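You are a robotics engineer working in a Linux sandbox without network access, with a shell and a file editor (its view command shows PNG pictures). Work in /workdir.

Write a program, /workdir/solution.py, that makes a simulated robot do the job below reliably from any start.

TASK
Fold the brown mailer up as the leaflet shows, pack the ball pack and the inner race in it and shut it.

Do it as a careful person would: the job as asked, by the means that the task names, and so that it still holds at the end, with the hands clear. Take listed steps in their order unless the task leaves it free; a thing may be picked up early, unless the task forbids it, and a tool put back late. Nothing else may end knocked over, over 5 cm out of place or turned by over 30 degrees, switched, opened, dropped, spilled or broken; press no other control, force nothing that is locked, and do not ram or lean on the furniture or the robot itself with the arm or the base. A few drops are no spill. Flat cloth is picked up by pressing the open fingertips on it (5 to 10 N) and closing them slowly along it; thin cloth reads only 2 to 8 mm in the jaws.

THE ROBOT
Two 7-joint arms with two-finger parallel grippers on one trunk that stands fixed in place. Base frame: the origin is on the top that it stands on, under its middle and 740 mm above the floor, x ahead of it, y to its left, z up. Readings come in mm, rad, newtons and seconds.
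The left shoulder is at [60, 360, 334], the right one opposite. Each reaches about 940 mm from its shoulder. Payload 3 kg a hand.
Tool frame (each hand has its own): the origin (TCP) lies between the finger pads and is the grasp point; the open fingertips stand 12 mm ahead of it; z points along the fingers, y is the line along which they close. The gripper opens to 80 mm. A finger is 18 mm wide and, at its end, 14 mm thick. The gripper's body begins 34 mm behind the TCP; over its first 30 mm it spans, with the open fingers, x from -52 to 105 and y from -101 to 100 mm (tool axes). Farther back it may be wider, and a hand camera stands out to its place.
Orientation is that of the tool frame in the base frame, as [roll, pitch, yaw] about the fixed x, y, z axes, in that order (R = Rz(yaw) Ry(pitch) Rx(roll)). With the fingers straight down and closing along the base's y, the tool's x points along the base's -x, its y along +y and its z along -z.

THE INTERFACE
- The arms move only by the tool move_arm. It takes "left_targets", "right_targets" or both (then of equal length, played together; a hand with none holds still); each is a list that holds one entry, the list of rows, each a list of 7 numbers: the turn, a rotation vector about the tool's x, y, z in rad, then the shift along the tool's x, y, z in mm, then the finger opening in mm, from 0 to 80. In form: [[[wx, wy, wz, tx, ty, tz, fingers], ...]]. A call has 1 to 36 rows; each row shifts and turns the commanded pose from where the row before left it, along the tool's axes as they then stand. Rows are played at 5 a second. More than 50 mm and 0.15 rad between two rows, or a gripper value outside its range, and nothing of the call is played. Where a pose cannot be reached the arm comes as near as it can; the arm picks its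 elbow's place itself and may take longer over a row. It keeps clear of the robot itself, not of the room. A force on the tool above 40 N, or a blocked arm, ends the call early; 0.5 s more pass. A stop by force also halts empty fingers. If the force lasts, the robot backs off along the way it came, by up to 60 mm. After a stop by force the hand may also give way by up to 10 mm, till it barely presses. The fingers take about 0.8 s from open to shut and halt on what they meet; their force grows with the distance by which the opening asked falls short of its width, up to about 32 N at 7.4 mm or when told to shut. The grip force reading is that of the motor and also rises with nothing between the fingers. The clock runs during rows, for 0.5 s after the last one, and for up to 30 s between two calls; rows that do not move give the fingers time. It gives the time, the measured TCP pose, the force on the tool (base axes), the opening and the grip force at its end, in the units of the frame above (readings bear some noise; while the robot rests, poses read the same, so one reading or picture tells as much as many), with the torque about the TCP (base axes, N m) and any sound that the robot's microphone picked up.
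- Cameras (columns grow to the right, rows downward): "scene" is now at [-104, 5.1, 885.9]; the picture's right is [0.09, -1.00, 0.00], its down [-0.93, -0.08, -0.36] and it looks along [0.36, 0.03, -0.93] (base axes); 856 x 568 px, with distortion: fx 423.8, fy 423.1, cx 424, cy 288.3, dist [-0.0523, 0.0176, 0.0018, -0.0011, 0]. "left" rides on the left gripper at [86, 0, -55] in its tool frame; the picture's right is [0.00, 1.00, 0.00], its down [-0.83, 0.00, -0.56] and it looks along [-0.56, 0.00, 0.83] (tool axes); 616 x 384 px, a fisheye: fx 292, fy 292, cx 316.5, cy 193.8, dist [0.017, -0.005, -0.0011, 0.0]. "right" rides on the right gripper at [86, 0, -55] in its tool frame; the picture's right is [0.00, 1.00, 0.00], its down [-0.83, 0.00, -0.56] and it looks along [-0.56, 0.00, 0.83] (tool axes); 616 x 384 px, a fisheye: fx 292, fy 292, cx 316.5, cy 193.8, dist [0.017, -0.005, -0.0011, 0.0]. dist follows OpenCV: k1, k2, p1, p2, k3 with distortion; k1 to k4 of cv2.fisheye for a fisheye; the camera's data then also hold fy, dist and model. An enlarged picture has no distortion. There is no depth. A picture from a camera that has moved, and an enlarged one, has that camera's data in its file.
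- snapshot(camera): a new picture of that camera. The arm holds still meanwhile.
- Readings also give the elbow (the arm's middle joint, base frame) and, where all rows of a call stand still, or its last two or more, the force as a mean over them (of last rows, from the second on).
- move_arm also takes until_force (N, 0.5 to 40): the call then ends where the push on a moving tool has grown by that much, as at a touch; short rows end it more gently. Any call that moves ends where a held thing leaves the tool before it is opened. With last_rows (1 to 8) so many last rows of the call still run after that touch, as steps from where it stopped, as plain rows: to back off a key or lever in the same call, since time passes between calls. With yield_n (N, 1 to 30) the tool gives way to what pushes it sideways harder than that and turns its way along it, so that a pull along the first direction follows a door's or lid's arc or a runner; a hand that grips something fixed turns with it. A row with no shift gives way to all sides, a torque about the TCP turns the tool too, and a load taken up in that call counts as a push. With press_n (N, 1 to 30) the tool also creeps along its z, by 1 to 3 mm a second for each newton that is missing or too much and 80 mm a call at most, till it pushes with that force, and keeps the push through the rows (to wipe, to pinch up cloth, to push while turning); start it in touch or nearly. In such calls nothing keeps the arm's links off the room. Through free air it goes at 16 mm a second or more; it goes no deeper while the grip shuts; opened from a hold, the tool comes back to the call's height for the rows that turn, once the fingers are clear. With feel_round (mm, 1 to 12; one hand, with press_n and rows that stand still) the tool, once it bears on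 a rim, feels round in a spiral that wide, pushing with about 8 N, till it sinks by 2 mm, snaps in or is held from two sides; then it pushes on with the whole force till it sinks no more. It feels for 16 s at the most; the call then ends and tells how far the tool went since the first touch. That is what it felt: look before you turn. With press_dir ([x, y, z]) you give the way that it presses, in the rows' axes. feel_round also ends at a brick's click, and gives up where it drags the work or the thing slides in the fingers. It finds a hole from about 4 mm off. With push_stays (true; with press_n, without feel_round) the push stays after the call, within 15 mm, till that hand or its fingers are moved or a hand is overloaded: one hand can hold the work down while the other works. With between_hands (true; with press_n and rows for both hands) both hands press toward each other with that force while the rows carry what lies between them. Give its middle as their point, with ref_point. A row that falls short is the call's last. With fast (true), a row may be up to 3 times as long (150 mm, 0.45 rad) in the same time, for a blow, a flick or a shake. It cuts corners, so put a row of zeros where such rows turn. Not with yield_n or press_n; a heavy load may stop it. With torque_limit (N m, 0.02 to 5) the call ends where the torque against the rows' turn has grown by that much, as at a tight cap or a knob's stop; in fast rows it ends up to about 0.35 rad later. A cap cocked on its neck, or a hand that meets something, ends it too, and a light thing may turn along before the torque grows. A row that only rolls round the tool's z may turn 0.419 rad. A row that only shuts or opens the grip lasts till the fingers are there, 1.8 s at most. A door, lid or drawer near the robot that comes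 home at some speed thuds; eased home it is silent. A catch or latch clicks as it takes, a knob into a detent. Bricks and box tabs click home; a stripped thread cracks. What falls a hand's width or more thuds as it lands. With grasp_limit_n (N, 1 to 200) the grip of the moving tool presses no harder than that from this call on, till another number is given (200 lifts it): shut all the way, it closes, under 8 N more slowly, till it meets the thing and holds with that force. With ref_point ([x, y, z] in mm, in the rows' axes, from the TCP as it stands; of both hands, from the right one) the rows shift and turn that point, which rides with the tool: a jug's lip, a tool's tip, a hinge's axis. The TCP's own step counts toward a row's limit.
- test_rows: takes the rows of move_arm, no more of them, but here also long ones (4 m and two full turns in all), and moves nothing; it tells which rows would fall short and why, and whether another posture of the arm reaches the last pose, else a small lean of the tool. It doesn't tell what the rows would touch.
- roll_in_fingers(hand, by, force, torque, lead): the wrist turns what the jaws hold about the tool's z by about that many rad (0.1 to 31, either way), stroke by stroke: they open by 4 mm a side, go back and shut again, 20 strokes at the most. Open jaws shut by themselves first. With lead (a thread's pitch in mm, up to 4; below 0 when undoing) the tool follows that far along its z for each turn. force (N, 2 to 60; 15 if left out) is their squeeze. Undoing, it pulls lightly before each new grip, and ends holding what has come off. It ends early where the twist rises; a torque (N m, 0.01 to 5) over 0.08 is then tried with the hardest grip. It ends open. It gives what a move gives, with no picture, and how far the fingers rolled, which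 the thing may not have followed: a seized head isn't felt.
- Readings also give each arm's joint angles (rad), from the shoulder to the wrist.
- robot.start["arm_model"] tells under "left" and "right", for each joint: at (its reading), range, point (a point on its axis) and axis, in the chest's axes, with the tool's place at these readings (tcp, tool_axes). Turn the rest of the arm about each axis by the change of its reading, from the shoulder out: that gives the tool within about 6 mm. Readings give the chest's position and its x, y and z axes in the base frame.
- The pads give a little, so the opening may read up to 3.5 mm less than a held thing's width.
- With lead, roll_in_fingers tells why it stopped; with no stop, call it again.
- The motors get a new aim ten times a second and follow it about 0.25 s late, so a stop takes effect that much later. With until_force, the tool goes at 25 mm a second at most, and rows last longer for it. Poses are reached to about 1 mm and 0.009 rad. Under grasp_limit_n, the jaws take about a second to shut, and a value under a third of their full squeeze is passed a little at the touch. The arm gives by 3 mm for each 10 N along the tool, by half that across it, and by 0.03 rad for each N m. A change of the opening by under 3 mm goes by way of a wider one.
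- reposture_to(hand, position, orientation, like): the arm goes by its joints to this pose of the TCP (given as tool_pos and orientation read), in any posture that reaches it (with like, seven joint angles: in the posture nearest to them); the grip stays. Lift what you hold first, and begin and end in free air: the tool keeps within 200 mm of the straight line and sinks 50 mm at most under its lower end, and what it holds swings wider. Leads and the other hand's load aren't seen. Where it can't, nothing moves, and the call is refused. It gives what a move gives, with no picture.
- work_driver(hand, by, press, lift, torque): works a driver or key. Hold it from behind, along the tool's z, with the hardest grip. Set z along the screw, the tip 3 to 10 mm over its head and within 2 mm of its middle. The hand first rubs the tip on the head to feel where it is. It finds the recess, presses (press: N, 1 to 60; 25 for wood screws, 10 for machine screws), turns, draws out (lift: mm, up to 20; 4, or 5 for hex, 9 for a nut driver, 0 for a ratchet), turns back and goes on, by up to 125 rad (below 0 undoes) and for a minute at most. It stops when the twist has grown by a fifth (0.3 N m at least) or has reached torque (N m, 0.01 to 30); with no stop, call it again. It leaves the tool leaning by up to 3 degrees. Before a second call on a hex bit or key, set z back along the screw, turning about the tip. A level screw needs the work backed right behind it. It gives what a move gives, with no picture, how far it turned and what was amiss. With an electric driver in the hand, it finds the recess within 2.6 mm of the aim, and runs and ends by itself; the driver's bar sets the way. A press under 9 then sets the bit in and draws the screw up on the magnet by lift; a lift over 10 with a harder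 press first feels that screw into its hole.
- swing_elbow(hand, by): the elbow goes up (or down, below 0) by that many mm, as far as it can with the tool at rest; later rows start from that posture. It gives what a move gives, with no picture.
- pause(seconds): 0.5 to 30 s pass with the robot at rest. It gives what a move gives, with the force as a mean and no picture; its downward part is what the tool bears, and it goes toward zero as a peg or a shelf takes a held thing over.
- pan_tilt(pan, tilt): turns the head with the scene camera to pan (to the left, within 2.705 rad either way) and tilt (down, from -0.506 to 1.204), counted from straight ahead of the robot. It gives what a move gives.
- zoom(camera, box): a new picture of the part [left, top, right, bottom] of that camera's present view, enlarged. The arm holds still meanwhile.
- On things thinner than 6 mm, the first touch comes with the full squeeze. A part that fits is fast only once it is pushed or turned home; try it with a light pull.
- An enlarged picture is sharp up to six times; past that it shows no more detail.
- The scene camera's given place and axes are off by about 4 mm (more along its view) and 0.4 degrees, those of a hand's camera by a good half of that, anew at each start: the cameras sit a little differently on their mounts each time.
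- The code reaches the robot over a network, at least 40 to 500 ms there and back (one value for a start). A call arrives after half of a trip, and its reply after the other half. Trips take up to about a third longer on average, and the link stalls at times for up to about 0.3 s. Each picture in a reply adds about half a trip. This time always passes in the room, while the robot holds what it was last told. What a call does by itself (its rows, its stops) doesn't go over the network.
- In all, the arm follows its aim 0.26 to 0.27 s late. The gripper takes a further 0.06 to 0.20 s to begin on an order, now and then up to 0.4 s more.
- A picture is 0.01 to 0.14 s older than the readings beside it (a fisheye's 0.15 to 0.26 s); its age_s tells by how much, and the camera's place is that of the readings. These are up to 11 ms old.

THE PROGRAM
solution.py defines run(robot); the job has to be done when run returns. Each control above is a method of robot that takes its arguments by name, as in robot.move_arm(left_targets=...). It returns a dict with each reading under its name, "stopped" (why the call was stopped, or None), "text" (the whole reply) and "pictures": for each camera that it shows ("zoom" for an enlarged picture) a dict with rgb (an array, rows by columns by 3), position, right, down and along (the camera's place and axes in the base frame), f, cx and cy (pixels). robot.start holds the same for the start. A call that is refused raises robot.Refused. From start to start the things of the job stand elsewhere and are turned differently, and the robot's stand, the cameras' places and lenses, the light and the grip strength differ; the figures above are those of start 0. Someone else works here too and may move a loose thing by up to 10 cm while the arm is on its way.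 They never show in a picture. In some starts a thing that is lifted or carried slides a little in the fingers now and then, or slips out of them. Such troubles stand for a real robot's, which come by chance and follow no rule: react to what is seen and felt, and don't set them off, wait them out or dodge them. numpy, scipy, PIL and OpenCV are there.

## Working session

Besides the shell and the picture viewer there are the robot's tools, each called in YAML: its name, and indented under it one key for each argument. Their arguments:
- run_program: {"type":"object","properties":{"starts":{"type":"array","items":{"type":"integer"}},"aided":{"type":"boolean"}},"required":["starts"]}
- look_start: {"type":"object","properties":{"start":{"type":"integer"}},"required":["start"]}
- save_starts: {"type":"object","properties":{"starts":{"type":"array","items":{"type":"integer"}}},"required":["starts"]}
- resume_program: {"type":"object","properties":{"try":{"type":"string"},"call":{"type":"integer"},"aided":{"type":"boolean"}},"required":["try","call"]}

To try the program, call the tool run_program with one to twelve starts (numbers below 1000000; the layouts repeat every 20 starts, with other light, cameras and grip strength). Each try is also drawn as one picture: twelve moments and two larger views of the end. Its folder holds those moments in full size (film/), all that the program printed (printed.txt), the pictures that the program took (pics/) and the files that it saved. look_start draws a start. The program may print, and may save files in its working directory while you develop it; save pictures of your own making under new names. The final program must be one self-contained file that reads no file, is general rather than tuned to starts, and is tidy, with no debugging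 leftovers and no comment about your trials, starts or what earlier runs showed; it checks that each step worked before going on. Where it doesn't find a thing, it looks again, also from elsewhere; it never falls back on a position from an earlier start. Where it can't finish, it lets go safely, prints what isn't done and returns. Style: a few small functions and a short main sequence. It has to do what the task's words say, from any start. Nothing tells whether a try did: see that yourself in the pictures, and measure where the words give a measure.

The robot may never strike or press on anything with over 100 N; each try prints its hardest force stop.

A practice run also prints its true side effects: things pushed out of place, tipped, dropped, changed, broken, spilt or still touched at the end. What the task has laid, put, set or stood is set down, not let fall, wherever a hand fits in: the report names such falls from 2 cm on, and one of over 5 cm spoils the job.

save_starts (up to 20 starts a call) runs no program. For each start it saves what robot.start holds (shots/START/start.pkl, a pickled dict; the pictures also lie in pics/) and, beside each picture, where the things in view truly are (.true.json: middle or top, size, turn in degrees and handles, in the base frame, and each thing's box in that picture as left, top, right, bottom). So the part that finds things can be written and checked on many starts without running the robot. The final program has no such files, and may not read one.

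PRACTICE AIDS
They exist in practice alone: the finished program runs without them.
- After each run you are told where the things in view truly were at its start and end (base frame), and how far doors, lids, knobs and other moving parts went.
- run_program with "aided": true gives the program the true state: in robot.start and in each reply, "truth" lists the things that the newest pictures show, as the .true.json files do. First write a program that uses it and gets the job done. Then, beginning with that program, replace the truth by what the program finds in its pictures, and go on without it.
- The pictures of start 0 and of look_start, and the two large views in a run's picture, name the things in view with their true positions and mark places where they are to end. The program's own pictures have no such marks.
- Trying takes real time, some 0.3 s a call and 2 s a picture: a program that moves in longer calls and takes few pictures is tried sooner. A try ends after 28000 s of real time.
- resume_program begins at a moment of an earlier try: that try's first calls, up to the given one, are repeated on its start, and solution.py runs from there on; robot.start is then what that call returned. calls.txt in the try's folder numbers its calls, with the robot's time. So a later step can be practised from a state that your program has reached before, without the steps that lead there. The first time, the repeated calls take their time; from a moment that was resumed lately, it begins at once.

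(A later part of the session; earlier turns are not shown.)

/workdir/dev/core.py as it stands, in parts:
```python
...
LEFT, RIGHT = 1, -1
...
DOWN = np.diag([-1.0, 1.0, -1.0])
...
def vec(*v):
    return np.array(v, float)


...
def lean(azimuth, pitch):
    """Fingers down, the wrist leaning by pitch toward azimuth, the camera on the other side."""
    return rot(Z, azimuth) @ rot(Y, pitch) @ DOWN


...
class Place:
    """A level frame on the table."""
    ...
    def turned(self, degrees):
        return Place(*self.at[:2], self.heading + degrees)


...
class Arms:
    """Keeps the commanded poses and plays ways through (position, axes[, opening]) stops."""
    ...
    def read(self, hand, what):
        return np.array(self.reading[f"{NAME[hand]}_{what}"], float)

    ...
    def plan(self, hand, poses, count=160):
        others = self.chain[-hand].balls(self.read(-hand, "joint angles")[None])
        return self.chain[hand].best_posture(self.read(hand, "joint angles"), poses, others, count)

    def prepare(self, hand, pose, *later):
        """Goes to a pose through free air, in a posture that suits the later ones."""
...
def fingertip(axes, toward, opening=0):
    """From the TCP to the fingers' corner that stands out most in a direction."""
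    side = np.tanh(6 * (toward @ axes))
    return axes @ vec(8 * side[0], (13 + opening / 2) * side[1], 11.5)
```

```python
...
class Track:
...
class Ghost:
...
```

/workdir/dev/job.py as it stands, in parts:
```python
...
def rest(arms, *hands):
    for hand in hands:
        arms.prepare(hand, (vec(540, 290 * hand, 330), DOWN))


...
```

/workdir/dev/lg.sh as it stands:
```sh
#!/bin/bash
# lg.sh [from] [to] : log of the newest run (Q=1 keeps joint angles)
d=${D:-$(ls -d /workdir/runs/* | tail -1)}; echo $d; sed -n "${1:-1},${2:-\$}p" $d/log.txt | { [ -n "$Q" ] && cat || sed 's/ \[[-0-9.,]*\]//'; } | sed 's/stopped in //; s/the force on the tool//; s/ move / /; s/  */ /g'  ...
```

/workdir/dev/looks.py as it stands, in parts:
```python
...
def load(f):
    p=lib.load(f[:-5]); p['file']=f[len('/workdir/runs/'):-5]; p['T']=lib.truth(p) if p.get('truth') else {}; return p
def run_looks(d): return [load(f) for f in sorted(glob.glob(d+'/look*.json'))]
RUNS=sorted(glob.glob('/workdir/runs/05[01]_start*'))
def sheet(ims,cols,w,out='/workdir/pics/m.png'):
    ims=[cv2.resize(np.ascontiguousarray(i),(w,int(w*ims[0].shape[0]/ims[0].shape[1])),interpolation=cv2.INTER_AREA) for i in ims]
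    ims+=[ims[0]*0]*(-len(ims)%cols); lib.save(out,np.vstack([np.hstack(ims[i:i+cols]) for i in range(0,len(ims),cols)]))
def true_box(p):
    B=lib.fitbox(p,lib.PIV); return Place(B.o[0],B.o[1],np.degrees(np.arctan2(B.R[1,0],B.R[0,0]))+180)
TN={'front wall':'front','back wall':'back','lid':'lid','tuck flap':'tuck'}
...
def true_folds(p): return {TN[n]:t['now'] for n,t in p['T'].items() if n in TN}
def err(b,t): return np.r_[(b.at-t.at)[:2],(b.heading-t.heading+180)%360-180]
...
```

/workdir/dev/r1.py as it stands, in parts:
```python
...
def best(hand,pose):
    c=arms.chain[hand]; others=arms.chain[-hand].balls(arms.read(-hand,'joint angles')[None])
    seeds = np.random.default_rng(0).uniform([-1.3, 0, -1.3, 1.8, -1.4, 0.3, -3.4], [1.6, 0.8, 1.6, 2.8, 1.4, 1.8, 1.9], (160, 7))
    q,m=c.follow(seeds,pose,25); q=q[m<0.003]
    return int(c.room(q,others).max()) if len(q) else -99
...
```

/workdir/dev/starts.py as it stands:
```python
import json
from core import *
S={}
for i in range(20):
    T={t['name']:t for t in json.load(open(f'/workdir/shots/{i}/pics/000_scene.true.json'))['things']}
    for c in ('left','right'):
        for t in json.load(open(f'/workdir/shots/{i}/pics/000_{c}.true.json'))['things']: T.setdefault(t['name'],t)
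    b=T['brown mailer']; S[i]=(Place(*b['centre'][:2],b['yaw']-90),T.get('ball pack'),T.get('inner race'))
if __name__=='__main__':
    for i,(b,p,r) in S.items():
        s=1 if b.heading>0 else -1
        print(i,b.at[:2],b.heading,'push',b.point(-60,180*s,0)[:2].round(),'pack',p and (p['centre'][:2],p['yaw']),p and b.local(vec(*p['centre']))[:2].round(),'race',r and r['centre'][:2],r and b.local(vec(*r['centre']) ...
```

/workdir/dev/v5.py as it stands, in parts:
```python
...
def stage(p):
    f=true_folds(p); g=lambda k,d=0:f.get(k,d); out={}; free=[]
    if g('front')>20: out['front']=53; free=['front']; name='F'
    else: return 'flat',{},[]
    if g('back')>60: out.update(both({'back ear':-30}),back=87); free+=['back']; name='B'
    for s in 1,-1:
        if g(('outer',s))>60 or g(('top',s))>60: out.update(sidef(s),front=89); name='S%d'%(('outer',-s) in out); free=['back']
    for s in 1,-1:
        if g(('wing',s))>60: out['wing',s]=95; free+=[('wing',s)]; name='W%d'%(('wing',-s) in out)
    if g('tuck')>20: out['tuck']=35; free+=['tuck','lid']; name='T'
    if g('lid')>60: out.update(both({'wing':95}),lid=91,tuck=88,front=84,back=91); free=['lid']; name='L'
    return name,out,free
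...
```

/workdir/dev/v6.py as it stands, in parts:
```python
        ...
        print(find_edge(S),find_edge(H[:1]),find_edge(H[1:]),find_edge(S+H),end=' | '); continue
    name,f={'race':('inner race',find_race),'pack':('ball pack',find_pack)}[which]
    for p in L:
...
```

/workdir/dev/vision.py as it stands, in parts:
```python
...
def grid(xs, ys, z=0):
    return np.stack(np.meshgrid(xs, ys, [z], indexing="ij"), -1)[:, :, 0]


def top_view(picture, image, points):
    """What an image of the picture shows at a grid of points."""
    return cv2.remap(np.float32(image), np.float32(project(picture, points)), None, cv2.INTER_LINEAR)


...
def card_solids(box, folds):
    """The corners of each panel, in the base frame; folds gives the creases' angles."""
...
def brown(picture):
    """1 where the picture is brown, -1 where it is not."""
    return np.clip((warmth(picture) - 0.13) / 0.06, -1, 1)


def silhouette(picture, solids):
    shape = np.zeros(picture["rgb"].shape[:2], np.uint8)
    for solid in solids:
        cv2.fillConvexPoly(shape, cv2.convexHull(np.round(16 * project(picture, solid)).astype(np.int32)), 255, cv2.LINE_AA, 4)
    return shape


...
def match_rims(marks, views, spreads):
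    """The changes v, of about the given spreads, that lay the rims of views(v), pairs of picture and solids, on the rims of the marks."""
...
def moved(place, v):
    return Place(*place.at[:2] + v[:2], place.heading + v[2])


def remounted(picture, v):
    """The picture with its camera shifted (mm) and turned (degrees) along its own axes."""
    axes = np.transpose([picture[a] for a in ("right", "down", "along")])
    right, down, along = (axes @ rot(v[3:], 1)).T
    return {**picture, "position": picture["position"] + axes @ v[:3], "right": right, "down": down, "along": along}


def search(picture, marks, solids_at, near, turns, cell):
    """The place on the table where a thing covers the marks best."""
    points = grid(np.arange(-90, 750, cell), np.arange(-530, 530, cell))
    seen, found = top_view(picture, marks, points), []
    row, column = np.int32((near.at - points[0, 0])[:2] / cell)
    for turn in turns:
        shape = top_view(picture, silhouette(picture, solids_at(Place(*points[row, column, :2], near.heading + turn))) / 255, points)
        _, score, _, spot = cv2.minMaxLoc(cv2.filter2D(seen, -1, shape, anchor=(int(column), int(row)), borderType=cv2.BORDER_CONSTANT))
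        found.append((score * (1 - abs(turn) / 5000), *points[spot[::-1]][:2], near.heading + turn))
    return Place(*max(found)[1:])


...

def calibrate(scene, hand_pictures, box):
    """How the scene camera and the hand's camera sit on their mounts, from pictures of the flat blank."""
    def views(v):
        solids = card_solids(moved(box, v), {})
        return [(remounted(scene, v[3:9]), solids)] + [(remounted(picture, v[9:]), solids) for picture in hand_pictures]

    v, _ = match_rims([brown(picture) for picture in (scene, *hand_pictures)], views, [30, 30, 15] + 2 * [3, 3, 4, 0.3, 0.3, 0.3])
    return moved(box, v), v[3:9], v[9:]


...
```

```bash
cd /workdir/dev; python starts.py; cat ../runs/051_start47/log.txt | wc -l; D=../runs/051_start47 ./lg.sh 1 400 | cut -c1-170 | awk 'NR%4==1' | head -100
```

```text
0 [230. -18.] -19.0 push [ 115. -169.] pack ([259.0, 381.0], 33.0) [-102.  387.] race [225.0, -296.0] [  86. -264.]
1 [269. -26.] -14.0 push [ 167. -186.] pack ([263.0, 397.0], -130.0) [-108.  409.] race [340.0, -283.0] [ 131. -232.]
2 [220. -15.] -16.0 push [ 113. -171.] pack ([350.0, 248.0], -62.0) [ 52. 289.] race [230.0, -305.0] [  90. -276.]
3 [206.   7.] 17.0 push [ 96. 162.] pack ([224.0, 314.0], 16.0) [107. 288.] race [174.0, -260.0] [-109. -246.]
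4 [226. -12.] 15.0 push [121. 146.] pack ([299.0, 316.0], -109.0) [155. 298.] race [210.0, -295.0] [ -89. -269.]
5 [198. -24.] 28.0 push [ 61. 107.] pack ([225.0, 319.0], 93.0) [185. 290.] race [224.0, -289.0] [-101. -246.]
6 [247.  30.] 21.0 push [126. 177.] pack ([303.0, 393.0], -104.0) [182. 319.] race [257.0, -361.0] [-131. -369.]
7 [190.  -7.] 23.0 push [ 64. 135.] pack ([231.0, 354.0], -44.0) [179. 316.] race [334.0, -313.0] [  13. -338.]
8 [188.  30.] -28.0 push [  51. -101.] pack ([277.0, 322.0], 111.0) [-59. 300.] race [209.0, -305.0] [ 176. -286.]
9 [245. -39.] 13.0 push [146. 123.] pack ([217.0, 333.0], -98.0) [ 56. 369.] race [203.0, -343.0] [-109. -287.]
10 [232.   9.] -2.0 push [ 166. -169.] pack ([139.0, 246.0], -54.0) [-101.  234.] race [69.0, -221.0] [-155. -236.]
11 [220.   6.] -33.0 push [  72. -112.] pack ([324.0, 324.0], -73.0) [-86. 323.] race [231.0, -346.0] [ 201. -289.]
12 [259.  31.] 20.0 push [141. 180.] pack ([259.0, 460.0], 168.0) [147. 403.] race [346.0, -238.0] [ -10. -283.]
13 [273.  32.] -30.0 push [131. -94.] pack ([209.0, 303.0], 99.0) [-191.  203.] race [228.0, -326.0] [ 140. -333.]
14 [283.  30.] 13.0 push [184. 192.] pack ([303.0, 345.0], -136.0) [ 90. 302.] race [331.0, -247.0] [ -16. -281.]
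15 [248.  32.] 11.0 push [155. 197.] pack ([333.0, 278.0], -158.0) [130. 225.] race [329.0, -415.0] [  -6. -454.]
16 [255. -12.] 19.0 push [140. 139.] pack ([311.0, 333.0], -178.0) [165. 308.] race [190.0, -293.0] [-153. -245.]
17 [219.  48.] 11.0 push [126. 213.] pack ([262.0, 327.0], 59.0) [ 95. 266.] race [288.0, -286.0] [   4. -341.]
18 [253. -37.] -27.0 push [ 118. -170.] pack ([246.0, 388.0], -157.0) [-199.  375.] race [314.0, -338.0] [ 191. -240.]
19 [217.  11.] 24.0 push [ 89. 151.] pack ([342.0, 243.0], 98.0) [209. 161.] race [302.0, -336.0] [ -63. -352.]
289
../runs/051_start47
4 0 zoom 1.47 times; it has an f, cx and cy of its own | @190,-7,2 y113 t0
8 0 snap | @190,-7,2 y113 t0
12 19 repo l p[369.6,309.9,220.2] F[-1,0,0] g79.8 | @190,-7,2 y113 t0
16 0 snap | @190,-7,2 y113 t0
20 33 repo carry:279 l p[234.5,352.2,148.0] F[0,0,0] g79.8 | @190,-7,2 y113 t0
24 39 carry:283 l p[234.1,350.6,18.6] F[1,0,1] g37.6 | @190,-7,2 y113 t0
28 48 park:297 l p[408.9,338.4,169.1] F[0,-1,1] g79.5 | @190,-7,2 y113 t0
32 54 repo nudge:18 r p[225.1,128.7,145.9] F[0,0,-1] g80.0 | @190,-7,2 y113 t0
36 69 repo rest:8 r p[539.3,-289.4,330.3] F[0,0,1] g0.0 | @278,-56,2 y70 t0
40 76 nudge:19 l p[153.0,-198.2,18.9] F[-1,0,0] g0.0 | @278,-56,2 y70 t0
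44 0 snap bring_to_edg:30 | @328,-34,2 y95 t0
48 90 repo hold_down:44 l p[326.1,-75.2,145.2] F[1,0,1] g0.0 | @328,-34,2 y95 t0
52 101 repo raise_front_:66 r p[521.4,-141.9,123.6] F[0,0,0] g0.0 | @328,-35,2 y95 t0
56 114 lift_off:52 l p[326.6,-75.3,125.8] F[0,0,0] g59.7 | F54 @328,-35,2 y95 t0
60 0 snap | F54 @328,-35,2 y95 t0
64 133 grip_front_w:94 r p[401.3,14.5,38.6] F[0,1,10]T0.18 g2.4 | F89 @349,-32,2 y96 t0
68 149 let_go:111 r p[235.4,7.1,39.7] F[0,0,0] g70.7 | F54 @302,49,2 y271 t0
72 154 repo hold_down:44 r p[277.8,58.5,144.7] F[0,0,0] g70.7 | F54 @302,49,2 y271 t0
76 164 repo raise_back_w:133 l p[545.3,211.8,133.1] F[0,0,0] g59.7 | F54 @302,49,2 y271 t0
80 179 repo hold_down:44 r p[305.6,-149.4,144.7] F[0,0,0] g60.5 | B31 @303,49,2 y271 t0
84 194 raise_back_w:138 l p[327.0,69.5,67.7] F[1,1,1] g0.0 r p[305.5,-148.7,14.9] F[-2,-3,24] g72.3 | B128 L3 F53 @302,49,2 y272 t0
88 216 raise_back_w:141 l p[310.7,55.9,32.4] F[8,-12,19]T0.17 g0.0 r p[305.1,-148.1,14.9] F[-3,-2,24]T0.62 g72.3 | B160 F51 lbe-70 rbe-70 @296,50,2 y273 t0
92 231 lift_off:52 r p[304.8,-148.7,122.7] F[0,0,0] g72.4 | rbe-35 B95 lbe-35 F51 @297,50,2 y273 t0
96 0 zoom 1.83 times; it has an f, cx and cy of its own | lbe-35 rbe-35 B95 @297,50,2 y273 t0
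100 246 grip_front_w:96 r p[222.2,-19.8,38.3] F[-5,-4,17]T0.17 g2.3 | F90 B90 rbe-35 @276,50,2 y273 t0
104 252 repo fold_ears:167 l p[390.9,237.9,150.4] F[-1,0,0] g0.0 | F90 B89 rbe-35 @352,15,2 y242 t0
108 264 fold_flap:162 l p[345.7,116.1,42.6] F[2,0,1] g10.4 r p[270.7,-15.9,37.9] F[-6,-6,22]T0.36 g2.5 | lfe159 F90 lbe-35 B88 rbe-35 @352,16,2 y242 t0
112 275 fold_flap:161 l p[439.6,66.0,43.2] F[0,0,0] g66.2 r p[270.8,-16.3,37.7] F[0,0,1] g2.6 | lbe119 F90 lfe86 B90 @352,15,2 y242 t0
116 287 repo raise_side:193 l p[479.3,268.4,112.3] F[0,0,0] g0.0 | F90 B88 rbe-35 lfe86 @352,16,2 y242 t0
120 300 seat:204 l p[385.8,88.9,40.0] F[-2,-1,1] g36.6 r p[270.7,-16.2,37.2] F[2,2,-1]T0.23 g2.5 | li53 lo89 lt98 lfe89 lbe89 F90 B88 @352,16,2 y242 t0
124 310 seat:208 l p[391.1,95.1,37.5] F[-2,3,26]T0.16 g9.1 r p[270.3,-17.2,37.1] F[-3,-3,6]T0.20 g2.6 | li100 lo90 lfe90 lt81 lbe90 F90 B88 rbe-35 @352,14,2 y242 t0
128 317 repo rest:8 l p[540.0,290.6,329.9] F[0,1,0] g40.0 | F90 B88 rbe-35 lfe90 li99 lt81 @352,15,2 y242 t0
132 327 repo rest:8 r p[540.3,-290.4,329.5] F[-1,0,0] g39.4 | lt81 lo90 lbe90 li99 rbe-35 lfe90 B88 @352,15,2 y242 t0
136 335 grip_front_w:93 l p[332.4,98.3,40.0] F[0,0,0] g56.2 | lfe90 li99 lo90 F90 lt81 lbe90 B88 @352,15,2 y242 t0
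140 0 snap | lfe90 li99 F89 lo90 lt81 lbe90 B88 @352,-13,2 y298 t0
144 352 fold_flap:160 l p[271.6,15.4,40.0] F[-1,-1,1]T0.20 g2.7 r p[383.7,-121.7,42.5] F[2,-1,0] g0.2 | rfe85 lfe90 li99 F90 lo90 lt81 lbe90 rbe-35 @352,-14,2 y298 t0
148 362 fold_flap:159 l p[271.4,15.8,40.0] F[-2,1,0]T0.18 g2.6 r p[510.7,-88.6,41.9] F[1,-1,1] g0.0 | lfe90 rbe-35 li99 F90 lo90 lt81 lbe90 B88 @352,-13,2 y299 t0
152 377 fold_flap:163 l p[271.8,15.7,39.8] F[1,1,3]T0.45 g2.6 r p[492.5,-166.9,42.2] F[0,1,0] g0.0 | lfe90 li99 F90 lo90 lt81 lbe90 rbe83 B91 @352,-13,2 y299 t0
156 390 raise_side:195 l p[271.5,16.0,39.7] F[-3,3,9]T0.28 g2.6 r p[415.9,-146.9,122.9] F[1,-1,-1] g80.0 | lfe90 ri5 li99 F90 lo90 lt81 rt6 lbe90 ro87 rfe89 rbe89 @352,-1
160 400 seat:206 l p[271.0,16.8,39.8] F[-5,8,5]T0.60 g2.6 r p[389.2,-94.1,41.7] F[0,-6,12]T0.78 g9.2 | ri110 ro90 rt70 rfe90 lfe90 rbe90 li99 F90 lo90 lt81 lbe90 @352,-12
164 411 seat:210 l p[271.7,15.8,39.7] F[0,-1,3]T0.24 g2.6 r p[420.2,-156.0,271.8] F[1,0,0] g40.1 | lfe90 li99 F89 lo90 lt81 lbe90 B90 rfe90 ri98 rt82 @352,-13,2 y299 t0
168 418 let_go:111 l p[268.6,64.1,41.1] F[0,0,0] g39.9 | li99 F89 lo90 lt81 B90 rfe90 ri98 rt82 ro90 rbe90 @326,2,2 y271 t0
172 0 snap | rt82 lt81 rbe90 ro90 lo90 ri98 li99 rfe90 @326,2,2 y271 t0
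176 432 carry:280 r p[335.4,-312.8,110.8] F[0,0,0] g79.9 | rt82 ro90 ri98 B90 F89 lt81 li99 lo90 @326,2,2 y271 t0
180 441 carry:286 r p[310.6,-26.2,45.8] F[0,0,-2] g44.6 | F89 ri98 rt82 ro90 B90 li99 lt81 lo90 lbe90 @326,2,2 y271 t0
184 450 repo rest:8 r p[540.0,-289.7,329.7] F[0,0,-1] g51.4 | lt81 rt82 lbe90 lo90 ro90 li99 ri98 B90 @326,2,2 y271 t0
188 0 snap | lt81 rt82 lbe90 lo90 ro90 li99 ri98 B90 @326,2,2 y271 t0
192 458 carry:280 l p[340.3,359.9,110.7] F[0,-1,0] g79.3 | lt81 lo90 lbe90 li99 B90 F89 rt82 ro90 @326,2,2 y271 t0
196 467 carry:286 l p[310.9,26.5,46.6] F[-1,0,-1] g37.4 | F89 li99 lt81 lo90 B90 lbe90 ri98 rt82 ro90 @326,2,2 y271 t0
200 476 repo rest:8 l p[539.7,289.5,329.7] F[-1,1,0] g44.4 | lt81 rt82 lbe90 lo90 ro90 li99 ri98 B90 @326,2,2 y271 t0
204 0 snap | lt81 rt82 lbe90 lo90 ro90 li99 ri98 B90 @326,2,2 y271 t0
208 487 grip_front_w:94 l p[269.7,9.5,40.2] F[0,0,0] g2.5 | F90 li99 lo90 lt81 ri98 B90 ro90 rt82 lbe90 @327,2,2 y271 t0
212 0 zoom 1.83 times; it has an f, cx and cy of its own | F89 li99 lo90 lt81 ri98 B90 ro90 rt82 lbe90 @353,-15,2 y298 t0
216 500 fold_flap:160 l p[298.2,-35.0,40.3] F[0,2,0] g2.5 r p[419.2,-93.8,126.8] F[2,-1,0] g0.0 | F91 rw86 rt82 ri98 ro90 li98 lo90 lt81 L3 B91 lbe90 @352,-16,2 y298 t0
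220 511 fold_flap:163 l p[297.7,-34.3,40.2] F[0,-1,0]T0.44 g2.5 r p[482.4,-145.6,125.4] F[0,0,0] g12.4 | F90 li98 rw96 lo90 lt81 ri98 B90 ro90 rt82 lbe90 @352,-15,2 y298 
224 518 let_go:111 l p[298.1,-34.6,41.3] F[0,0,0] g39.5 | F90 li98 lo90 lt81 ri98 B90 rt82 ro90 lbe90 rw96 @352,-15,2 y298 t0
228 0 snap | rw96 rt82 ro90 ri98 lt81 lbe90 B90 lo90 li98 @352,-15,2 y298 t0
232 535 grip_front_w:94 r p[304.1,-49.0,38.7] F[0,0,1]T0.26 g2.5 | F90 ri98 ro90 rt82 li98 B90 lo90 lt81 lbe90 rw96 @351,-16,2 y298 t0
236 0 zoom 1.83 times; it has an f, cx and cy of its own | F90 ri97 ro90 rt82 li98 B90 lo90 lt81 lbe90 rw96 @350,14,2 y242 t0
240 550 fold_flap:160 l p[419.4,95.9,126.8] F[2,1,-1] g0.1 r p[296.8,33.8,38.8] F[0,-1,4]T0.25 g2.5 | F90 lw80 lt81 li98 lo90 lbe90 ri97 ro90 rt82 L3 B91 @350,14,2 y242 t
244 560 fold_flap:163 l p[489.8,161.1,126.6] F[1,1,-1] g0.0 r p[296.4,33.9,38.4] F[0,1,1]T0.37 g2.9 | F90 ri97 ro90 rt82 li98 B89 lw90 lo90 lt81 lbe90 rw96 @350,14,2 y242
248 573 let_go:111 r p[326.9,-56.5,38.4] F[0,1,0] g39.7 | F90 ri97 ro90 rt82 li98 B89 lo90 lt81 lbe90 rw96 lw90 @320,1,2 y0 t0
252 0 snap | rw96 rt82 ro90 ri97 B89 F90 lw90 @320,1,2 y0 t0
256 588 crease_tuck:321 r p[319.8,56.9,225.8] F[0,0,0] g2.5 | rw96 lw90 lt81 rt82 B89 lbe90 rbe90 li98 ri97 lo90 @320,0,2 y0 t0
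260 596 crease_tuck:323 r p[320.0,19.2,208.2] F[0,1,0] g2.4 | T40 L9 rw96 lw90 rt82 lt81 B90 F90 ri97 li98 ro90 lo90 @319,22,2 y1 t1
264 603 repo rest:8 r p[540.2,-290.4,329.4] F[0,1,0] g39.4 | rw96 T36 rt82 rbe90 ro90 ri97 B91 rfe90 lw90 F90 @320,21,2 y1 t0
268 610 shut_lid:340 r p[319.0,106.7,248.8] F[0,0,-1] g45.7 | T36 rw96 lw90 B91 rt82 lt81 lbe90 li98 ri97 ro90 lo90 @320,21,2 y1 t0
272 618 shut_lid:342 r p[321.1,42.0,170.1] F[-2,0,3] g30.7 | T118 L11 rw94 lw90 rt82 lt81 B91 F90 ri97 li98 lbe90 ro90 @320,21,2 y1 t0
276 626 shut_lid:342 r p[322.2,-22.5,107.6] F[1,0,1] g31.0 | T118 L59 F90 rw94 lw90 rt82 lt81 rfe90 ri97 li98 B91 ro90 @320,23,2 y1 t0
280 633 shut_lid:342 r p[322.4,-29.3,102.9] F[-1,1,1] g30.2 | T98 L75 F83 rw94 lw90 rt82 lt81 rfe90 ri97 li98 ro90 B91 @319,22,2 y1 t0
284 640 shut_lid:343 r p[322.8,-32.8,89.6] F[0,0,0] g30.4 | F83 T88 L91 rfe90 rt82 rw94 lt81 lw90 ri97 li98 ro90 lo90 @319,22,2 y1 t0
288 0 snap | rt82 rw94 ro90 ri97 rfe90 B91 L91 F83 @319,22,2 y1 t0
```

```bash
cd /workdir/dev; cat > /tmp/pk.py <<'E'
import sys; sys.path.insert(0,'/workdir/dev')
from looks import *
ims=[]
for r in RUNS:
    L=run_looks(r); seen=set()
    for p in L:
        t=p['T'].get('ball pack'); kind='zoom' if p['zoom'] else p['tag'].split('/')[-1]
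        if not t or p['camera']=='scene' and not p['zoom'] or kind in('side','calibrate'): continue
        key=(kind,p['camera'],str(np.round(np.array(t['centre'])/20)))
        if key in seen: continue
        seen.add(key)
        c=t['centre']; pts=grid(np.arange(c[0]+50,c[0]-50,-.8)[:125],np.arange(c[1]+50,c[1]-50,-.8)[:125],c[2]+9)
        im=np.uint8(top_view(p,p['rgb'],pts)); cv2.putText(im,kind[:5],(2,12),0,.4,(255,255,0)); ims.append(im)
print(len(ims)); sheet(ims[:60],12,125)
E
python /tmp/pk.py
```

```text
136
```

View /workdir/pics/m.png

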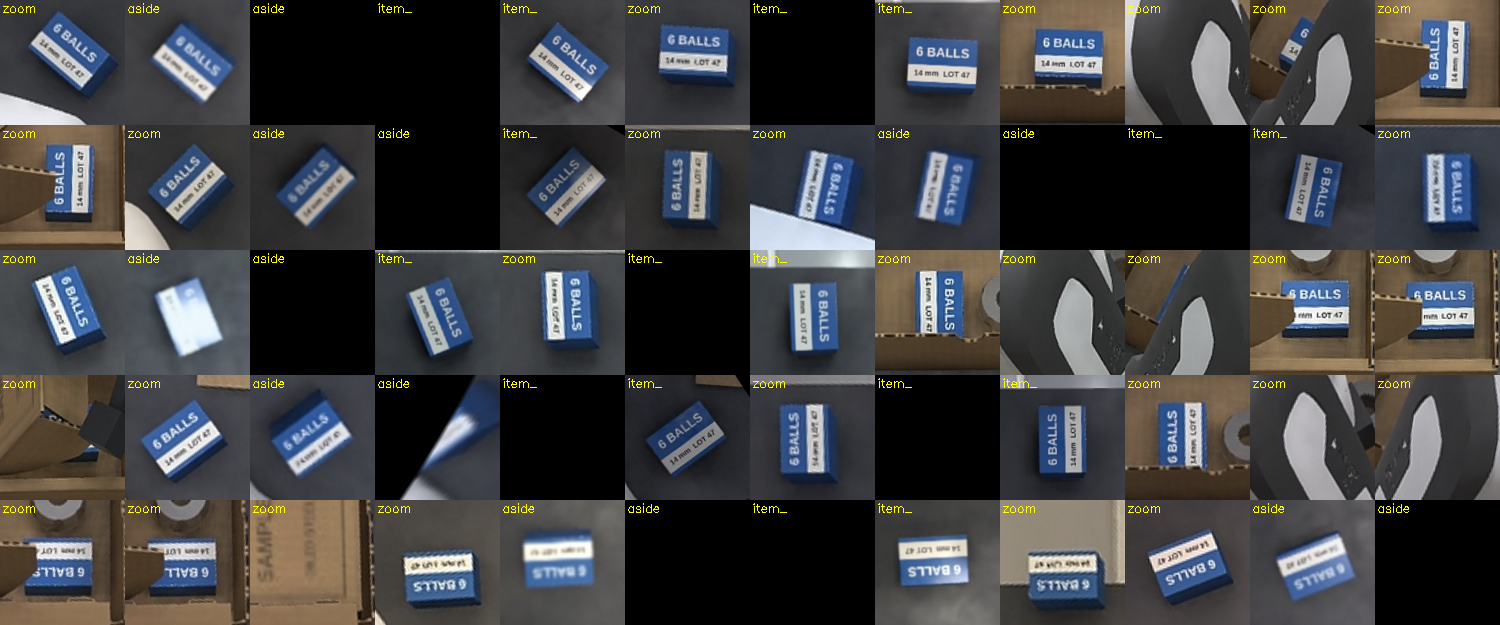

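```bash
cd /workdir/dev; cat ../runs/051_start25/printed.txt | tail -8; Q=1 D=../runs/051_start25 ./lg.sh 36 70 | cut -c1-220 | grep -v -e zoom -e snap | tail -16
```

```text
layout 5
inner race [ 224. -289.    0.] [23. 40.]
ball pack [225. 319.   0.] [ 1. 40.]
FAILED it found no way there; nothing moved
../runs/051_start25
36 57 carry:287 l p[348.9,360.8,21.3] F[0,0,3] g53.9 | @198,-24,2 y118 t0
37 60 carry:288 l p[348.6,361.1,21.3] F[-1,0,0] g60.6 | @198,-24,2 y118 t0
38 62 park:297 l p[407.2,338.7,171.2] F[0,0,1] g79.6 | @198,-24,2 y118 t0
39 63 repo rest:8 l p[540.1,290.0,330.5] F[0,0,0] g79.6 [0.1,-0.2,0.0,2.3,-0.0,1.0,0.1] | @198,-24,2 y118 t0
42 67 repo nudge:18 r p[223.3,97.7,145.8] F[0,0,1] g79.8 [0.5,0.4,0.6,2.2,0.5,1.1,0.7] | @198,-24,2 y118 t0
43 69 nudge:19 r p[51.2,99.7,19.1] F[0,0,0] g0.0 | @198,-24,2 y118 t0
44 77 nudge:22 r p[280.3,117.8,18.0] F[-2,2,8] g0.0 | @305,-59,2 y87 t0
45 78 nudge:22 r p[306.3,105.9,18.1] F[-1,1,5] g0.0 | @316,-73,2 y82 t0
46 81 nudge:23 r p[367.8,34.4,204.8] F[0,-1,0] g0.0 | @316,-73,2 y82 t0
47 84 repo rest:8 r p[540.1,-289.0,329.5] F[0,0,0] g0.0 [0.1,-0.2,0.1,2.3,0.0,1.0,0.1] | @316,-73,2 y82 t0
```

```bash
cd /workdir/dev; cat > g14.py <<'E'
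from job import *
from ghost import Ghost,Track
Track.quiet=True
def setup(aside=None):
    G=Ghost(); a=Arms(G); rest(a,LEFT,RIGHT); return G,a
for side in RIGHT,LEFT:
  G,a=setup(); G2,b=setup(); b.prepare(side,(vec(470,400*side,520),DOWN))
  print('side',side, b.read(side,'joint angles').round(1))
  for y in 100,160,200,240,280:
    out=[]
    for x in 50,110,170,230,280:
        def room(arms,hand,az,pitch=40):
            axes=lean(az,pitch); s=vec(x,y*side,0)-fingertip(axes,-Z)+2.1*Z
            return arms.plan(hand,[(s+vec(170,0,130),axes),(s,axes),(s+min(200,330-x)*X,axes)],60)[1]
        az=-side*np.interp(y,[100,180],[0,25])
        d=np.degrees(np.arctan2(y*side-360*side,x-60))
        out.append('%4.0f %4.0f %4.0f |'%tuple(np.clip([room(a,-side,az),room(b,-side,az),room(a,side,d*0.5)],-99,99)))
    print(y,*out)
E
time python g14.py
```

```text
side -1 [-0.1 -0.4  0.   2.   0.   1.5 -0.1]
100   21   21  -42 |   45   45   22 |   45   45   45 |   45   45   45 |   45   45   45 |
160   11   11    8 |   39   39   31 |   45   45   42 |   45   45   45 |   45   45   45 |
200  -16  -16    5 |   21   21   17 |   40   40   28 |   27   42   45 |   38   45   45 |
240  -49  -49  -23 |   -3   -3   -6 |   21   27   16 |    1   34   36 |   15   39   45 |
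280  -75  -75  -51 |  -33  -32  -38 |   -6    2   -2 |  -11   27   28 |  -10   29   45 |
side 1 [-0.8 -0.5  0.5  2.   0.3  1.6 -0.4]
100   21   21  -42 |   45   45   22 |   45   45   45 |   45   45   45 |   45   45   45 |
160   10   10    8 |   39   39   31 |   45   45   42 |   45   45   45 |   45   45   45 |
200  -16  -16    6 |   21   21   17 |   40   40   28 |   27   42   45 |   38   45   45 |
240  -49  -49  -23 |   -3   -3   -6 |   21   27   16 |    1   34   36 |   15   39   45 |
280  -75  -75  -51 |  -33  -33  -38 |   -6    2   -2 |  -11   27   28 |  -10   29   45 |
real	0m24.258s
user	0m23.834s
sys	0m0.348s
```

```bash
cd /workdir/dev; cp vision.py vision_v2.py; python - <<'E'
import re
s=open('vision.py').read()
a=s.index('def search('); b=s.index('def calibrate(')
s=s[:a]+'''def search(picture, marks, solids_at, near, turns, cell, span):
    """The place on the table, within span of near, where a thing covers the marks best."""
    points = near.at + grid(*[np.arange(-span, span + 1, cell)] * 2)
    seen, found = top_view(picture, marks, points), []
    for turn in turns:
        shape = top_view(picture, silhouette(picture, solids_at(near.turned(turn))) / 255, points)
        _, score, _, spot = cv2.minMaxLoc(cv2.filter2D(seen, -1, shape, borderType=cv2.BORDER_CONSTANT))
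        found.append((score * (1 - abs(turn) / 2000), *points[spot[::-1]][:2], near.heading + turn))
    return Place(*max(found)[1:])


def find_card(picture, folds, near, free=()):
    """How many brown pixels the card covers, the share of its rim that agrees, its place and its folds, of which the free ones are measured."""
    def state(v):
        return moved(box, v), {**folds, **{name: folds.get(name, 0) + by for name, by in zip(free, v[3:])}}

    marks = brown(picture)
    box = search(picture, marks, lambda place: card_solids(place, folds), near, range(-180, 180, 12), 6, 390)
    v, share = match_rims([marks], lambda v: [(picture, card_solids(*state(v)))], [30, 30, 15] + [15] * len(free))
    return np.sum(marks * silhouette(picture, card_solids(*state(v)))) / 255, share, *state(v)


'''+s[b:]
open('vision.py','w').write(s)
E
cat > v7.py <<'E'
from looks import *
from v5 import stage,both,sidef
import time,pickle,collections
C=pickle.load(open('/tmp/cal.pkl','rb')); rng=np.random.default_rng(0); E=collections.defaultdict(list)
for r in RUNS:
    if r[-11:] in ('050_start32','050_start70','050_start35'): continue
    L=run_looks(r); done=set()
    for p in L:
        if not p['zoom'] or 'base' not in p['T']: continue
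        rest_=all(abs(p['joints'][h][3]-2.3)<.5 and abs(p['joints'][h][1])<.45 and abs(p['joints'][h][4])<.4 for h in('left','right'))
        name,folds,free=stage(p); t=true_box(p); key=(name,round(t.heading/90))
        if name=='flat': key=name,t.at[0]>300
        if key in done or not rest_: continue
        done.add(key); q=remounted(p,C[r][0]); near=moved(t,rng.uniform(-1,1,3)*[40,40,20]) if name!='flat' else Place(240,0,180)
        s=1 if name=='S0' else -1
        alt={'flat':[{'front':53}],'F':[{'front':0},{'back':88},{'back':40}],'B':[{'back':0},{'back':50}],
          'S0':[{('outer',s):0,('top',s):0,('inner',s):0},{('outer',s):51,('top',s):38,('inner',s):65},{('outer',s):45,('top',s):0,('inner',s):0}],
          'W0':[{('wing',-1):0},{('wing',-1):50}],'W1':[{('wing',1):0},{('wing',1):50}],'T':[{'tuck':0},{'lid':91,'tuck':88}],'L':[{'lid':0,'tuck':35},{'lid':45,'tuck':65},{'lid':70,'tuck':90}]}
        alt['S1']=alt['S0']; t0=time.time()
        fits=[find_card(q,{**folds,**a},near) for a in [{}]+alt[name]]
        E[name].append([fits[0][1]*100,*err(fits[0][2],t),*[(fits[0][0]-f[0])/100 for f in fits[1:]],*[f[1]*100 for f in fits[1:]],(time.time()-t0)/len(fits)])
for k,v in E.items(): v=np.array(v); print(k,len(v),'\n min',v.min(0),'\n max',v.max(0))
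E
time python v7.py
```

```text
flat 19 
 min [82.8 -1.3 -0.9 -0.6  1.3 69.9  0.5] 
 max [94.2  1.3  2.2  0.6 11.3 88.5  0.7]
F 16 
 min [  46.9   -1.7   -0.9   -0.7    0.6 -161.9   16.2   10.5    6.9    4.8    0.5] 
 max [ 96.5   1.2   3.2   0.2  87.6 408.8 218.9  79.9  77.5  60.9   0.6]
W1 6 
 min [  31.9   -1.5    7.5 -175.2   -8.2    0.    27.1   33.5    0.7] 
 max [  39.2    6.4   15.  -172.    -0.5    3.6   36.2   40.5    1.1]
T 6 
 min [  34.1   -8.1    5.5 -178.6   10.4  -32.3   36.9   52.5    0.7] 
 max [  51.7   -1.2   11.3 -175.6   13.7  -21.    40.7   58.2    0.7]
S1 2 
 min [   nan -406.  -366.2  150.3    0.     0.     0.     nan    nan    nan    0.5] 
 max [   nan -392.9 -353.9  173.1    0.     0.     0.     nan    nan    nan    0.6]
L 5 
 min [  27.2   -2.    -8.3 -179.7    6.8   19.6    0.5   38.3   27.1   30.6    0.7] 
 max [ 34.9  -0.2  -4.8 179.8   9.8  31.1   4.6  42.5  30.   32.8   0.9]
numpy/_core/fromnumeric.py:3860: RuntimeWarning: Mean of empty slice.
  return _methods._mean(a, axis=axis, dtype=dtype,
numpy/_core/_methods.py:144: RuntimeWarning: invalid value encountered in scalar divide
  ret = ret.dtype.type(ret / rcount)

real	1m51.272s
user	1m49.522s
sys	0m2.622s
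```

```bash
cd /workdir/dev; sed -n 80,140p lib.py; cat > /tmp/a.py <<'E'
import sys; sys.path.insert(0,'/workdir/dev')
from looks import *
from v5 import stage
import pickle
C=pickle.load(open('/tmp/cal.pkl','rb')); r='/workdir/runs/051_start47'
for p in run_looks(r):
    if p['zoom']:
        t=true_box(p); print(p['file'],p['tag'],stage(p)[0],t.at,round(t.heading),np.round(p['joints']['left'],1),np.round(p['joints']['right'],1))
E
python /tmp/a.py
```

```text
def save(name,rgb): cv2.imwrite(name,np.ascontiguousarray(rgb[...,::-1]))
def truth(r): return {t['name'].replace('brown mailer','').strip() or 'base':t for t in r.get('truth',[])}
def angles(r):
    T=truth(r); s=' '.join('%s=%.0f'%(''.join(w[0] for w in n.split()),t['now']) for n,t in T.items() if 'now' in t)
    b=T.get('base'); return s+(' | base %s yaw %s tilt %s'%(b['centre'],b['yaw'],b['tilt']) if b else '')
class Box:
    def __init__(s,x,y,yaw): s.o=A([x,y,0.]); s.R=rot([0,0,1],yaw-90)
    def P(s,*p): return s.o+s.R@A(p if len(p)==3 else p[0],float)
    def loc(s,p): return s.R.T@(A(p)-s.o)
def truebox(r):
    t=truth(r); b=t['base']; return Box(b['centre'][0],b['centre'][1],b['yaw'])
def via(b,h,*poses,step=40,turn=0.13):
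    out=[]; st=b.cmd[h]
    for p,R in poses:
        out+=b.line(h,p,R,step,turn,start=st); st=out[-1]
    return out
PIV={'front wall':(56.5,0),'back wall':(-56.5,0),'right outer wall':(0,93),'left outer wall':(0,-93)}
FLAT={'front wall':(56.5,0),'back wall':(-56.5,0),'right outer wall':(0,93),'left outer wall':(0,-93),'right wall top':(0,158),'left wall top':(0,-158),'right inner wall':(0,165),'left inner wall':(0,-165),'right front ear':(89.5,89.5),'left front ear':(89.5,-89.5),'right back ear':(-89.5,89.5),'left back ear':(-89.5,-89.5),'lid':(-121.5,0)}
def fitbox(r,table=FLAT):
    T=truth(r); a=[(0,0)]+[table[n] for n in T if n in table]; q=[T['base']['centre'][:2]]+[T[n]['pivot'][:2] for n in T if n in table]
    a=A(a,float)@[1,1j]; q=A(q,float)@[1,1j]
    w=np.exp(1j*np.angle(((q-q.mean())*np.conj(a-a.mean())).sum())) if len(a)>2 else np.exp(1j*np.radians(T['base']['yaw']-90))
    o=q.mean()-w*a.mean()
    return Box(o.real,o.imag,90+np.degrees(np.angle(w)))
def tip(R,n,gap=0):
    m=R.T@unit(n); return R@A([8*np.tanh(m[0]*6),(13+gap/2)*np.tanh(m[1]*6),12])
051_start47/look002 flat_blank flat [190.  -7.   0.] -157 [ 0.1 -0.2  0.1  2.3  0.   1.   0.1] [ 0.1 -0.2  0.   2.3  0.   1.   0.1]
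051_start47/look004 calibrate/flat_blank flat [190.  -7.   0.] -157 [ 0.1 -0.2  0.1  2.3  0.   1.   0.1] [ 0.1 -0.2  0.   2.3  0.   1.   0.1]
051_start47/look013 bring_to_edge/flat_blank flat [190.  -7.   0.] -157 [ 0.1 -0.2  0.   2.3  0.   1.   0.1] [ 0.1 -0.2  0.   2.3  0.   1.   0.1]
051_start47/look015 bring_to_edge/flat_blank flat [278.5 -55.8   0. ] 160 [ 0.1 -0.2  0.   2.3  0.   1.   0.1] [ 0.2 -0.2 -0.1  2.3 -0.   1.   0.2]
051_start47/look017 bring_to_edge/flat_blank flat [328.4 -34.    0. ] -175 [ 0.2 -0.2 -0.   2.3  0.   1.   0.1] [ 0.2 -0.2 -0.1  2.3 -0.   1.   0.2]
051_start47/look019 walls/flat_blank flat [328.4 -34.    0. ] -175 [ 0.2 -0.2 -0.   2.3  0.   1.   0.1] [ 0.2 -0.2 -0.1  2.3 -0.   1.   0.2]
051_start47/look021 walls/flat_blank F [327.7 -35.    0. ] -175 [ 0.2 -0.2 -0.   2.3 -0.   1.   0.1] [ 0.2 -0.2 -0.   2.3 -0.   1.   0.2]
051_start47/look023 walls/box/flat_blank F [302.   48.8   0. ] 1 [ 0.2 -0.2 -0.   2.3 -0.   1.   0.1] [ 0.4 -0.   0.7  2.8  0.4  0.2 -0.8]
051_start47/look025 side/box/flat_blank flat [297.3  50.1   0. ] 3 [ 0.1 -0.2  0.   2.3  0.   1.   0.1] [ 0.2 -0.2 -0.   2.3  0.   1.   0.1]
051_start47/look027 side/box/flat_blank B [352.   15.6   0. ] -28 [ 0.1 -0.2  0.   2.3  0.   1.   0.1] [ 1.   0.3  0.2  2.7  0.6 -0.1 -0.5]
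051_start47/look030 side/box/flat_blank flat [352.1  15.2   0. ] -28 [ 0.1 -0.2  0.   2.3  0.   1.   0.1] [ 0.2 -0.2 -0.   2.3  0.   1.   0.1]
051_start47/look032 side/box/flat_blank S0 [352. -13.   0.] 28 [ 1.1  0.4  0.1  2.6  1.2 -0.1 -1. ] [ 0.2 -0.2 -0.   2.3 -0.   1.   0.1]
051_start47/look036 packing/box/flat_blank flat [325.9   1.6   0. ] 1 [ 0.2 -0.2 -0.   2.3 -0.   1.   0.2] [ 0.1 -0.2  0.   2.3  0.   1.   0.1]
051_start47/look040 packing/box/flat_blank flat [325.9   1.6   0. ] 1 [ 0.2 -0.2 -0.   2.3 -0.   1.   0.2] [ 0.2 -0.2 -0.   2.3 -0.   1.   0.1]
051_start47/look043 packing/box/flat_blank flat [325.9   1.6   0. ] 1 [ 0.2 -0.2 -0.   2.3 -0.   1.   0.2] [ 0.2 -0.2 -0.   2.3 -0.   1.   0.1]
051_start47/look047 packing/box/flat_blank flat [325.9   1.6   0. ] 1 [ 0.1 -0.2  0.   2.3  0.   1.   0.1] [ 0.2 -0.2 -0.   2.3 -0.   1.   0.1]
051_start47/look049 wing/box/flat_blank flat [325.9   1.6   0. ] 1 [ 0.1 -0.2  0.   2.3  0.   1.   0.1] [ 0.2 -0.2 -0.   2.3 -0.   1.   0.1]
051_start47/look051 wing/box/flat_blank S1 [352.8 -15.2   0. ] 28 [ 1.1  0.4 -0.   2.6  0.4 -0.  -0.4] [ 0.2 -0.2 -0.   2.3 -0.   1.   0.1]
051_start47/look053 wing/box/flat_blank flat [351.8 -15.1   0. ] 28 [ 0.2 -0.2 -0.   2.3  0.   1.   0.1] [ 0.1 -0.2  0.   2.3  0.   1.   0.1]
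051_start47/look055 wing/box/flat_blank W0 [350.4  14.4   0. ] -28 [ 0.2 -0.2 -0.   2.3  0.   1.   0.1] [ 1.3  0.4 -0.1  2.5  0.8  0.  -0.7]
051_start47/look057 closing/box/flat_blank W1 [319.8   0.7   0. ] 90 [ 0.1 -0.2  0.   2.3  0.   1.   0.1] [ 0.1 -0.2  0.   2.3  0.   1.   0.1]
051_start47/look059 closing/box/flat_blank T [319.8  20.7   0. ] 91 [ 0.1 -0.2  0.   2.3  0.   1.   0.1] [-0.1 -0.2  0.3  2.3  0.1  1.   0.1]
051_start47/look061 box/flat_blank L [319.5  21.7   0. ] 91 [ 0.1 -0.2  0.   2.3  0.   1.   0.1] [ 0.2 -0.2 -0.   2.3 -0.   1.   0.2]
```

```bash
cd /workdir/dev; cat > /tmp/a.py <<'E'
import sys; sys.path.insert(0,'/workdir/dev')
from looks import *
from v5 import stage
import pickle
C=pickle.load(open('/tmp/cal.pkl','rb')); r='/workdir/runs/051_start47'; ims=[]
for n in 25,30,57,61:
    p=load(r+'/look%03d.json'%n); q=remounted(p,C[r][0]); t=true_box(p); name,folds,free=stage(p); print(name,folds,true_folds(p))
    m=brown(q); im=p['rgb'].copy(); s=silhouette(q,card_solids(t,folds)); im[cv2.Canny(s,50,100)>0]=(0,255,0)
    ims+=[im,np.uint8(np.dstack([m*127+127]*3))]
sheet(ims,4,480)
E
python /tmp/a.py
```

```text
flat {} {('wing', 1): 1.5, 'tuck': 0.0, ('back ear', 1): -35.1, ('wing', -1): 0.5, 'lid': 1.5, ('back ear', -1): -34.9, ('inner', 1): 0.1, ('top', 1): -0.1, 'back': 94.9, ('outer', 1): 0.1, ('inner', -1): 0.4, ('top', -1): -0.3}
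flat {} {('wing', 1): 1.2, 'tuck': 0.0, ('wing', -1): 0.4, ('top', 1): 80.6, 'lid': -0.1, ('outer', 1): 89.6, ('back ear', 1): 89.5, ('inner', 1): 98.7, ('back ear', -1): -34.6, ('front ear', 1): 89.5, 'back': 87.5}
W1 {'front': 89, ('back ear', 1): -30, ('back ear', -1): 90, 'back': 87, ('front ear', -1): 90, ('outer', -1): 90, ('top', -1): 82, ('inner', -1): 98, ('wing', 1): 95, ('wing', -1): 95} {'tuck': 0.0, ('wing', -1): 96.1, 'lid': -0.4, ('top', -1): 81.9, ('back ear', -1): 89.5, ('front ear', -1): 89.5, ('outer', -1): 89.6, ('inner', -1): 97.4, 'back': 89.1, 'front': 89.7, ('wing', 1): 89.5}
L {'front': 84, ('back ear', 1): -30, ('back ear', -1): 90, 'back': 91, ('front ear', -1): 90, ('outer', -1): 90, ('top', -1): 82, ('inner', -1): 98, ('wing', -1): 95, ('wing', 1): 95, 'lid': 91, 'tuck': 88} {('top', -1): 81.9, ('wing', -1): 94.4, ('outer', -1): 89.6, ('inner', -1): 97.4, ('front ear', -1): 89.5, 'back': 91.2, 'lid': 91.2, 'front': 83.3}
```

View /workdir/pics/m.png

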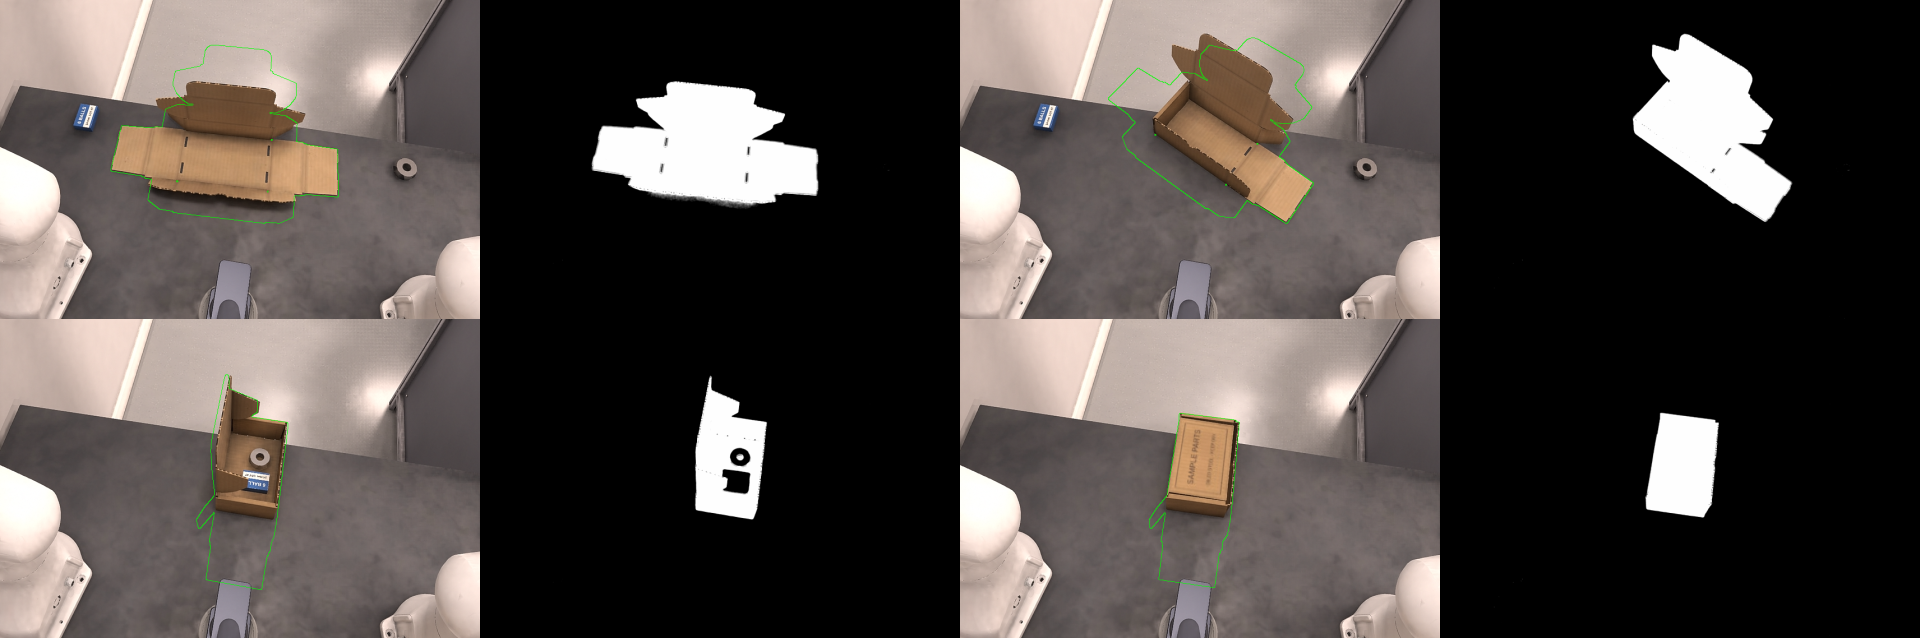

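```bash
cd /workdir/dev; cat >> looks.py <<'E'
_run_looks=run_looks
def run_looks(d):
    L=_run_looks(d); known={}
    for p in L:
        known.update({n:t for n,t in p['T'].items() if n in TN}); p['K']=dict(known)
    return L
def true_folds(p): return {TN[n]:t['now'] for n,t in p.get('K',p['T']).items() if n in TN}
E
sed -i "s/if g(('outer',s))>60 or g(('top',s))>60:/if max(g(('outer',s)),g(('top',s)),g(('inner',s)))>60 or g(('wing',-1))>60:/" v5.py
time python v7.py
```

```text
flat 19 
 min [82.8 -1.3 -0.9 -0.6  1.3 69.9  0.5] 
 max [94.2  1.3  2.2  0.6 11.3 88.5  0.9]
F 16 
 min [  47.1   -1.7   -1.    -0.7    0.6 -149.4   15.2    9.7    7.7    6.5    0.5] 
 max [ 96.5   1.2   3.2   0.2  80.3 408.8 218.7  80.4  23.7  60.9   0.9]
B 8 
 min [45.  -5.  -0.6 -0.7 63.2 37.  35.7 15.5  0.6] 
 max [ 58.7   1.2   1.2   0.2  98.1 159.2  44.2  19.4   0.9]
S0 7 
 min [62.8 -1.2 -2.2 -1.4 71.4 31.5 78.5 49.1 49.8 49.4  0.6] 
 max [ 95.3   3.5   1.2   0.2  97.6  43.8 108.7  74.7  77.4  75.    0.9]
S1 7 
 min [ 41.9 -12.2  -1.   -1.2  95.8  38.5  85.4  10.   38.7  30.1   0.7] 
 max [ 61.1  -7.4   1.8   0.9 125.8  53.9 114.1  56.   61.8  59.7   1. ]
W0 6 
 min [ 53.5 -13.8  -5.3  -1.5  15.4  14.2  46.3  42.9   0.7] 
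 max [67.5  2.1  0.6  0.5 29.4 24.9 59.7 60.5  1.1]
W1 6 
 min [49.1 -3.6 -6.8 -2.9  5.5 -1.1 45.1 38.1  0.7] 
 max [68.5 -0.4  2.4  0.  13.2  0.2 65.3 72.5  1.1]
T 6 
 min [ 36.1  -3.9  -8.3  -4.4  15.1 -21.1  46.4  74.8   0.7] 
 max [44.   6.3 -5.5 -3.2 24.6 -0.6 59.  87.6  1.2]
L 5 
 min [98.4 -0.7 -1.  -0.5 37.  39.2  5.6 42.7 53.2 73.6  0.7] 
 max [99.2  1.7  1.2  0.4 44.1 50.5  7.8 53.2 63.2 77.4  1.1]
real	3m29.693s
user	3m26.807s
sys	0m4.621s
```

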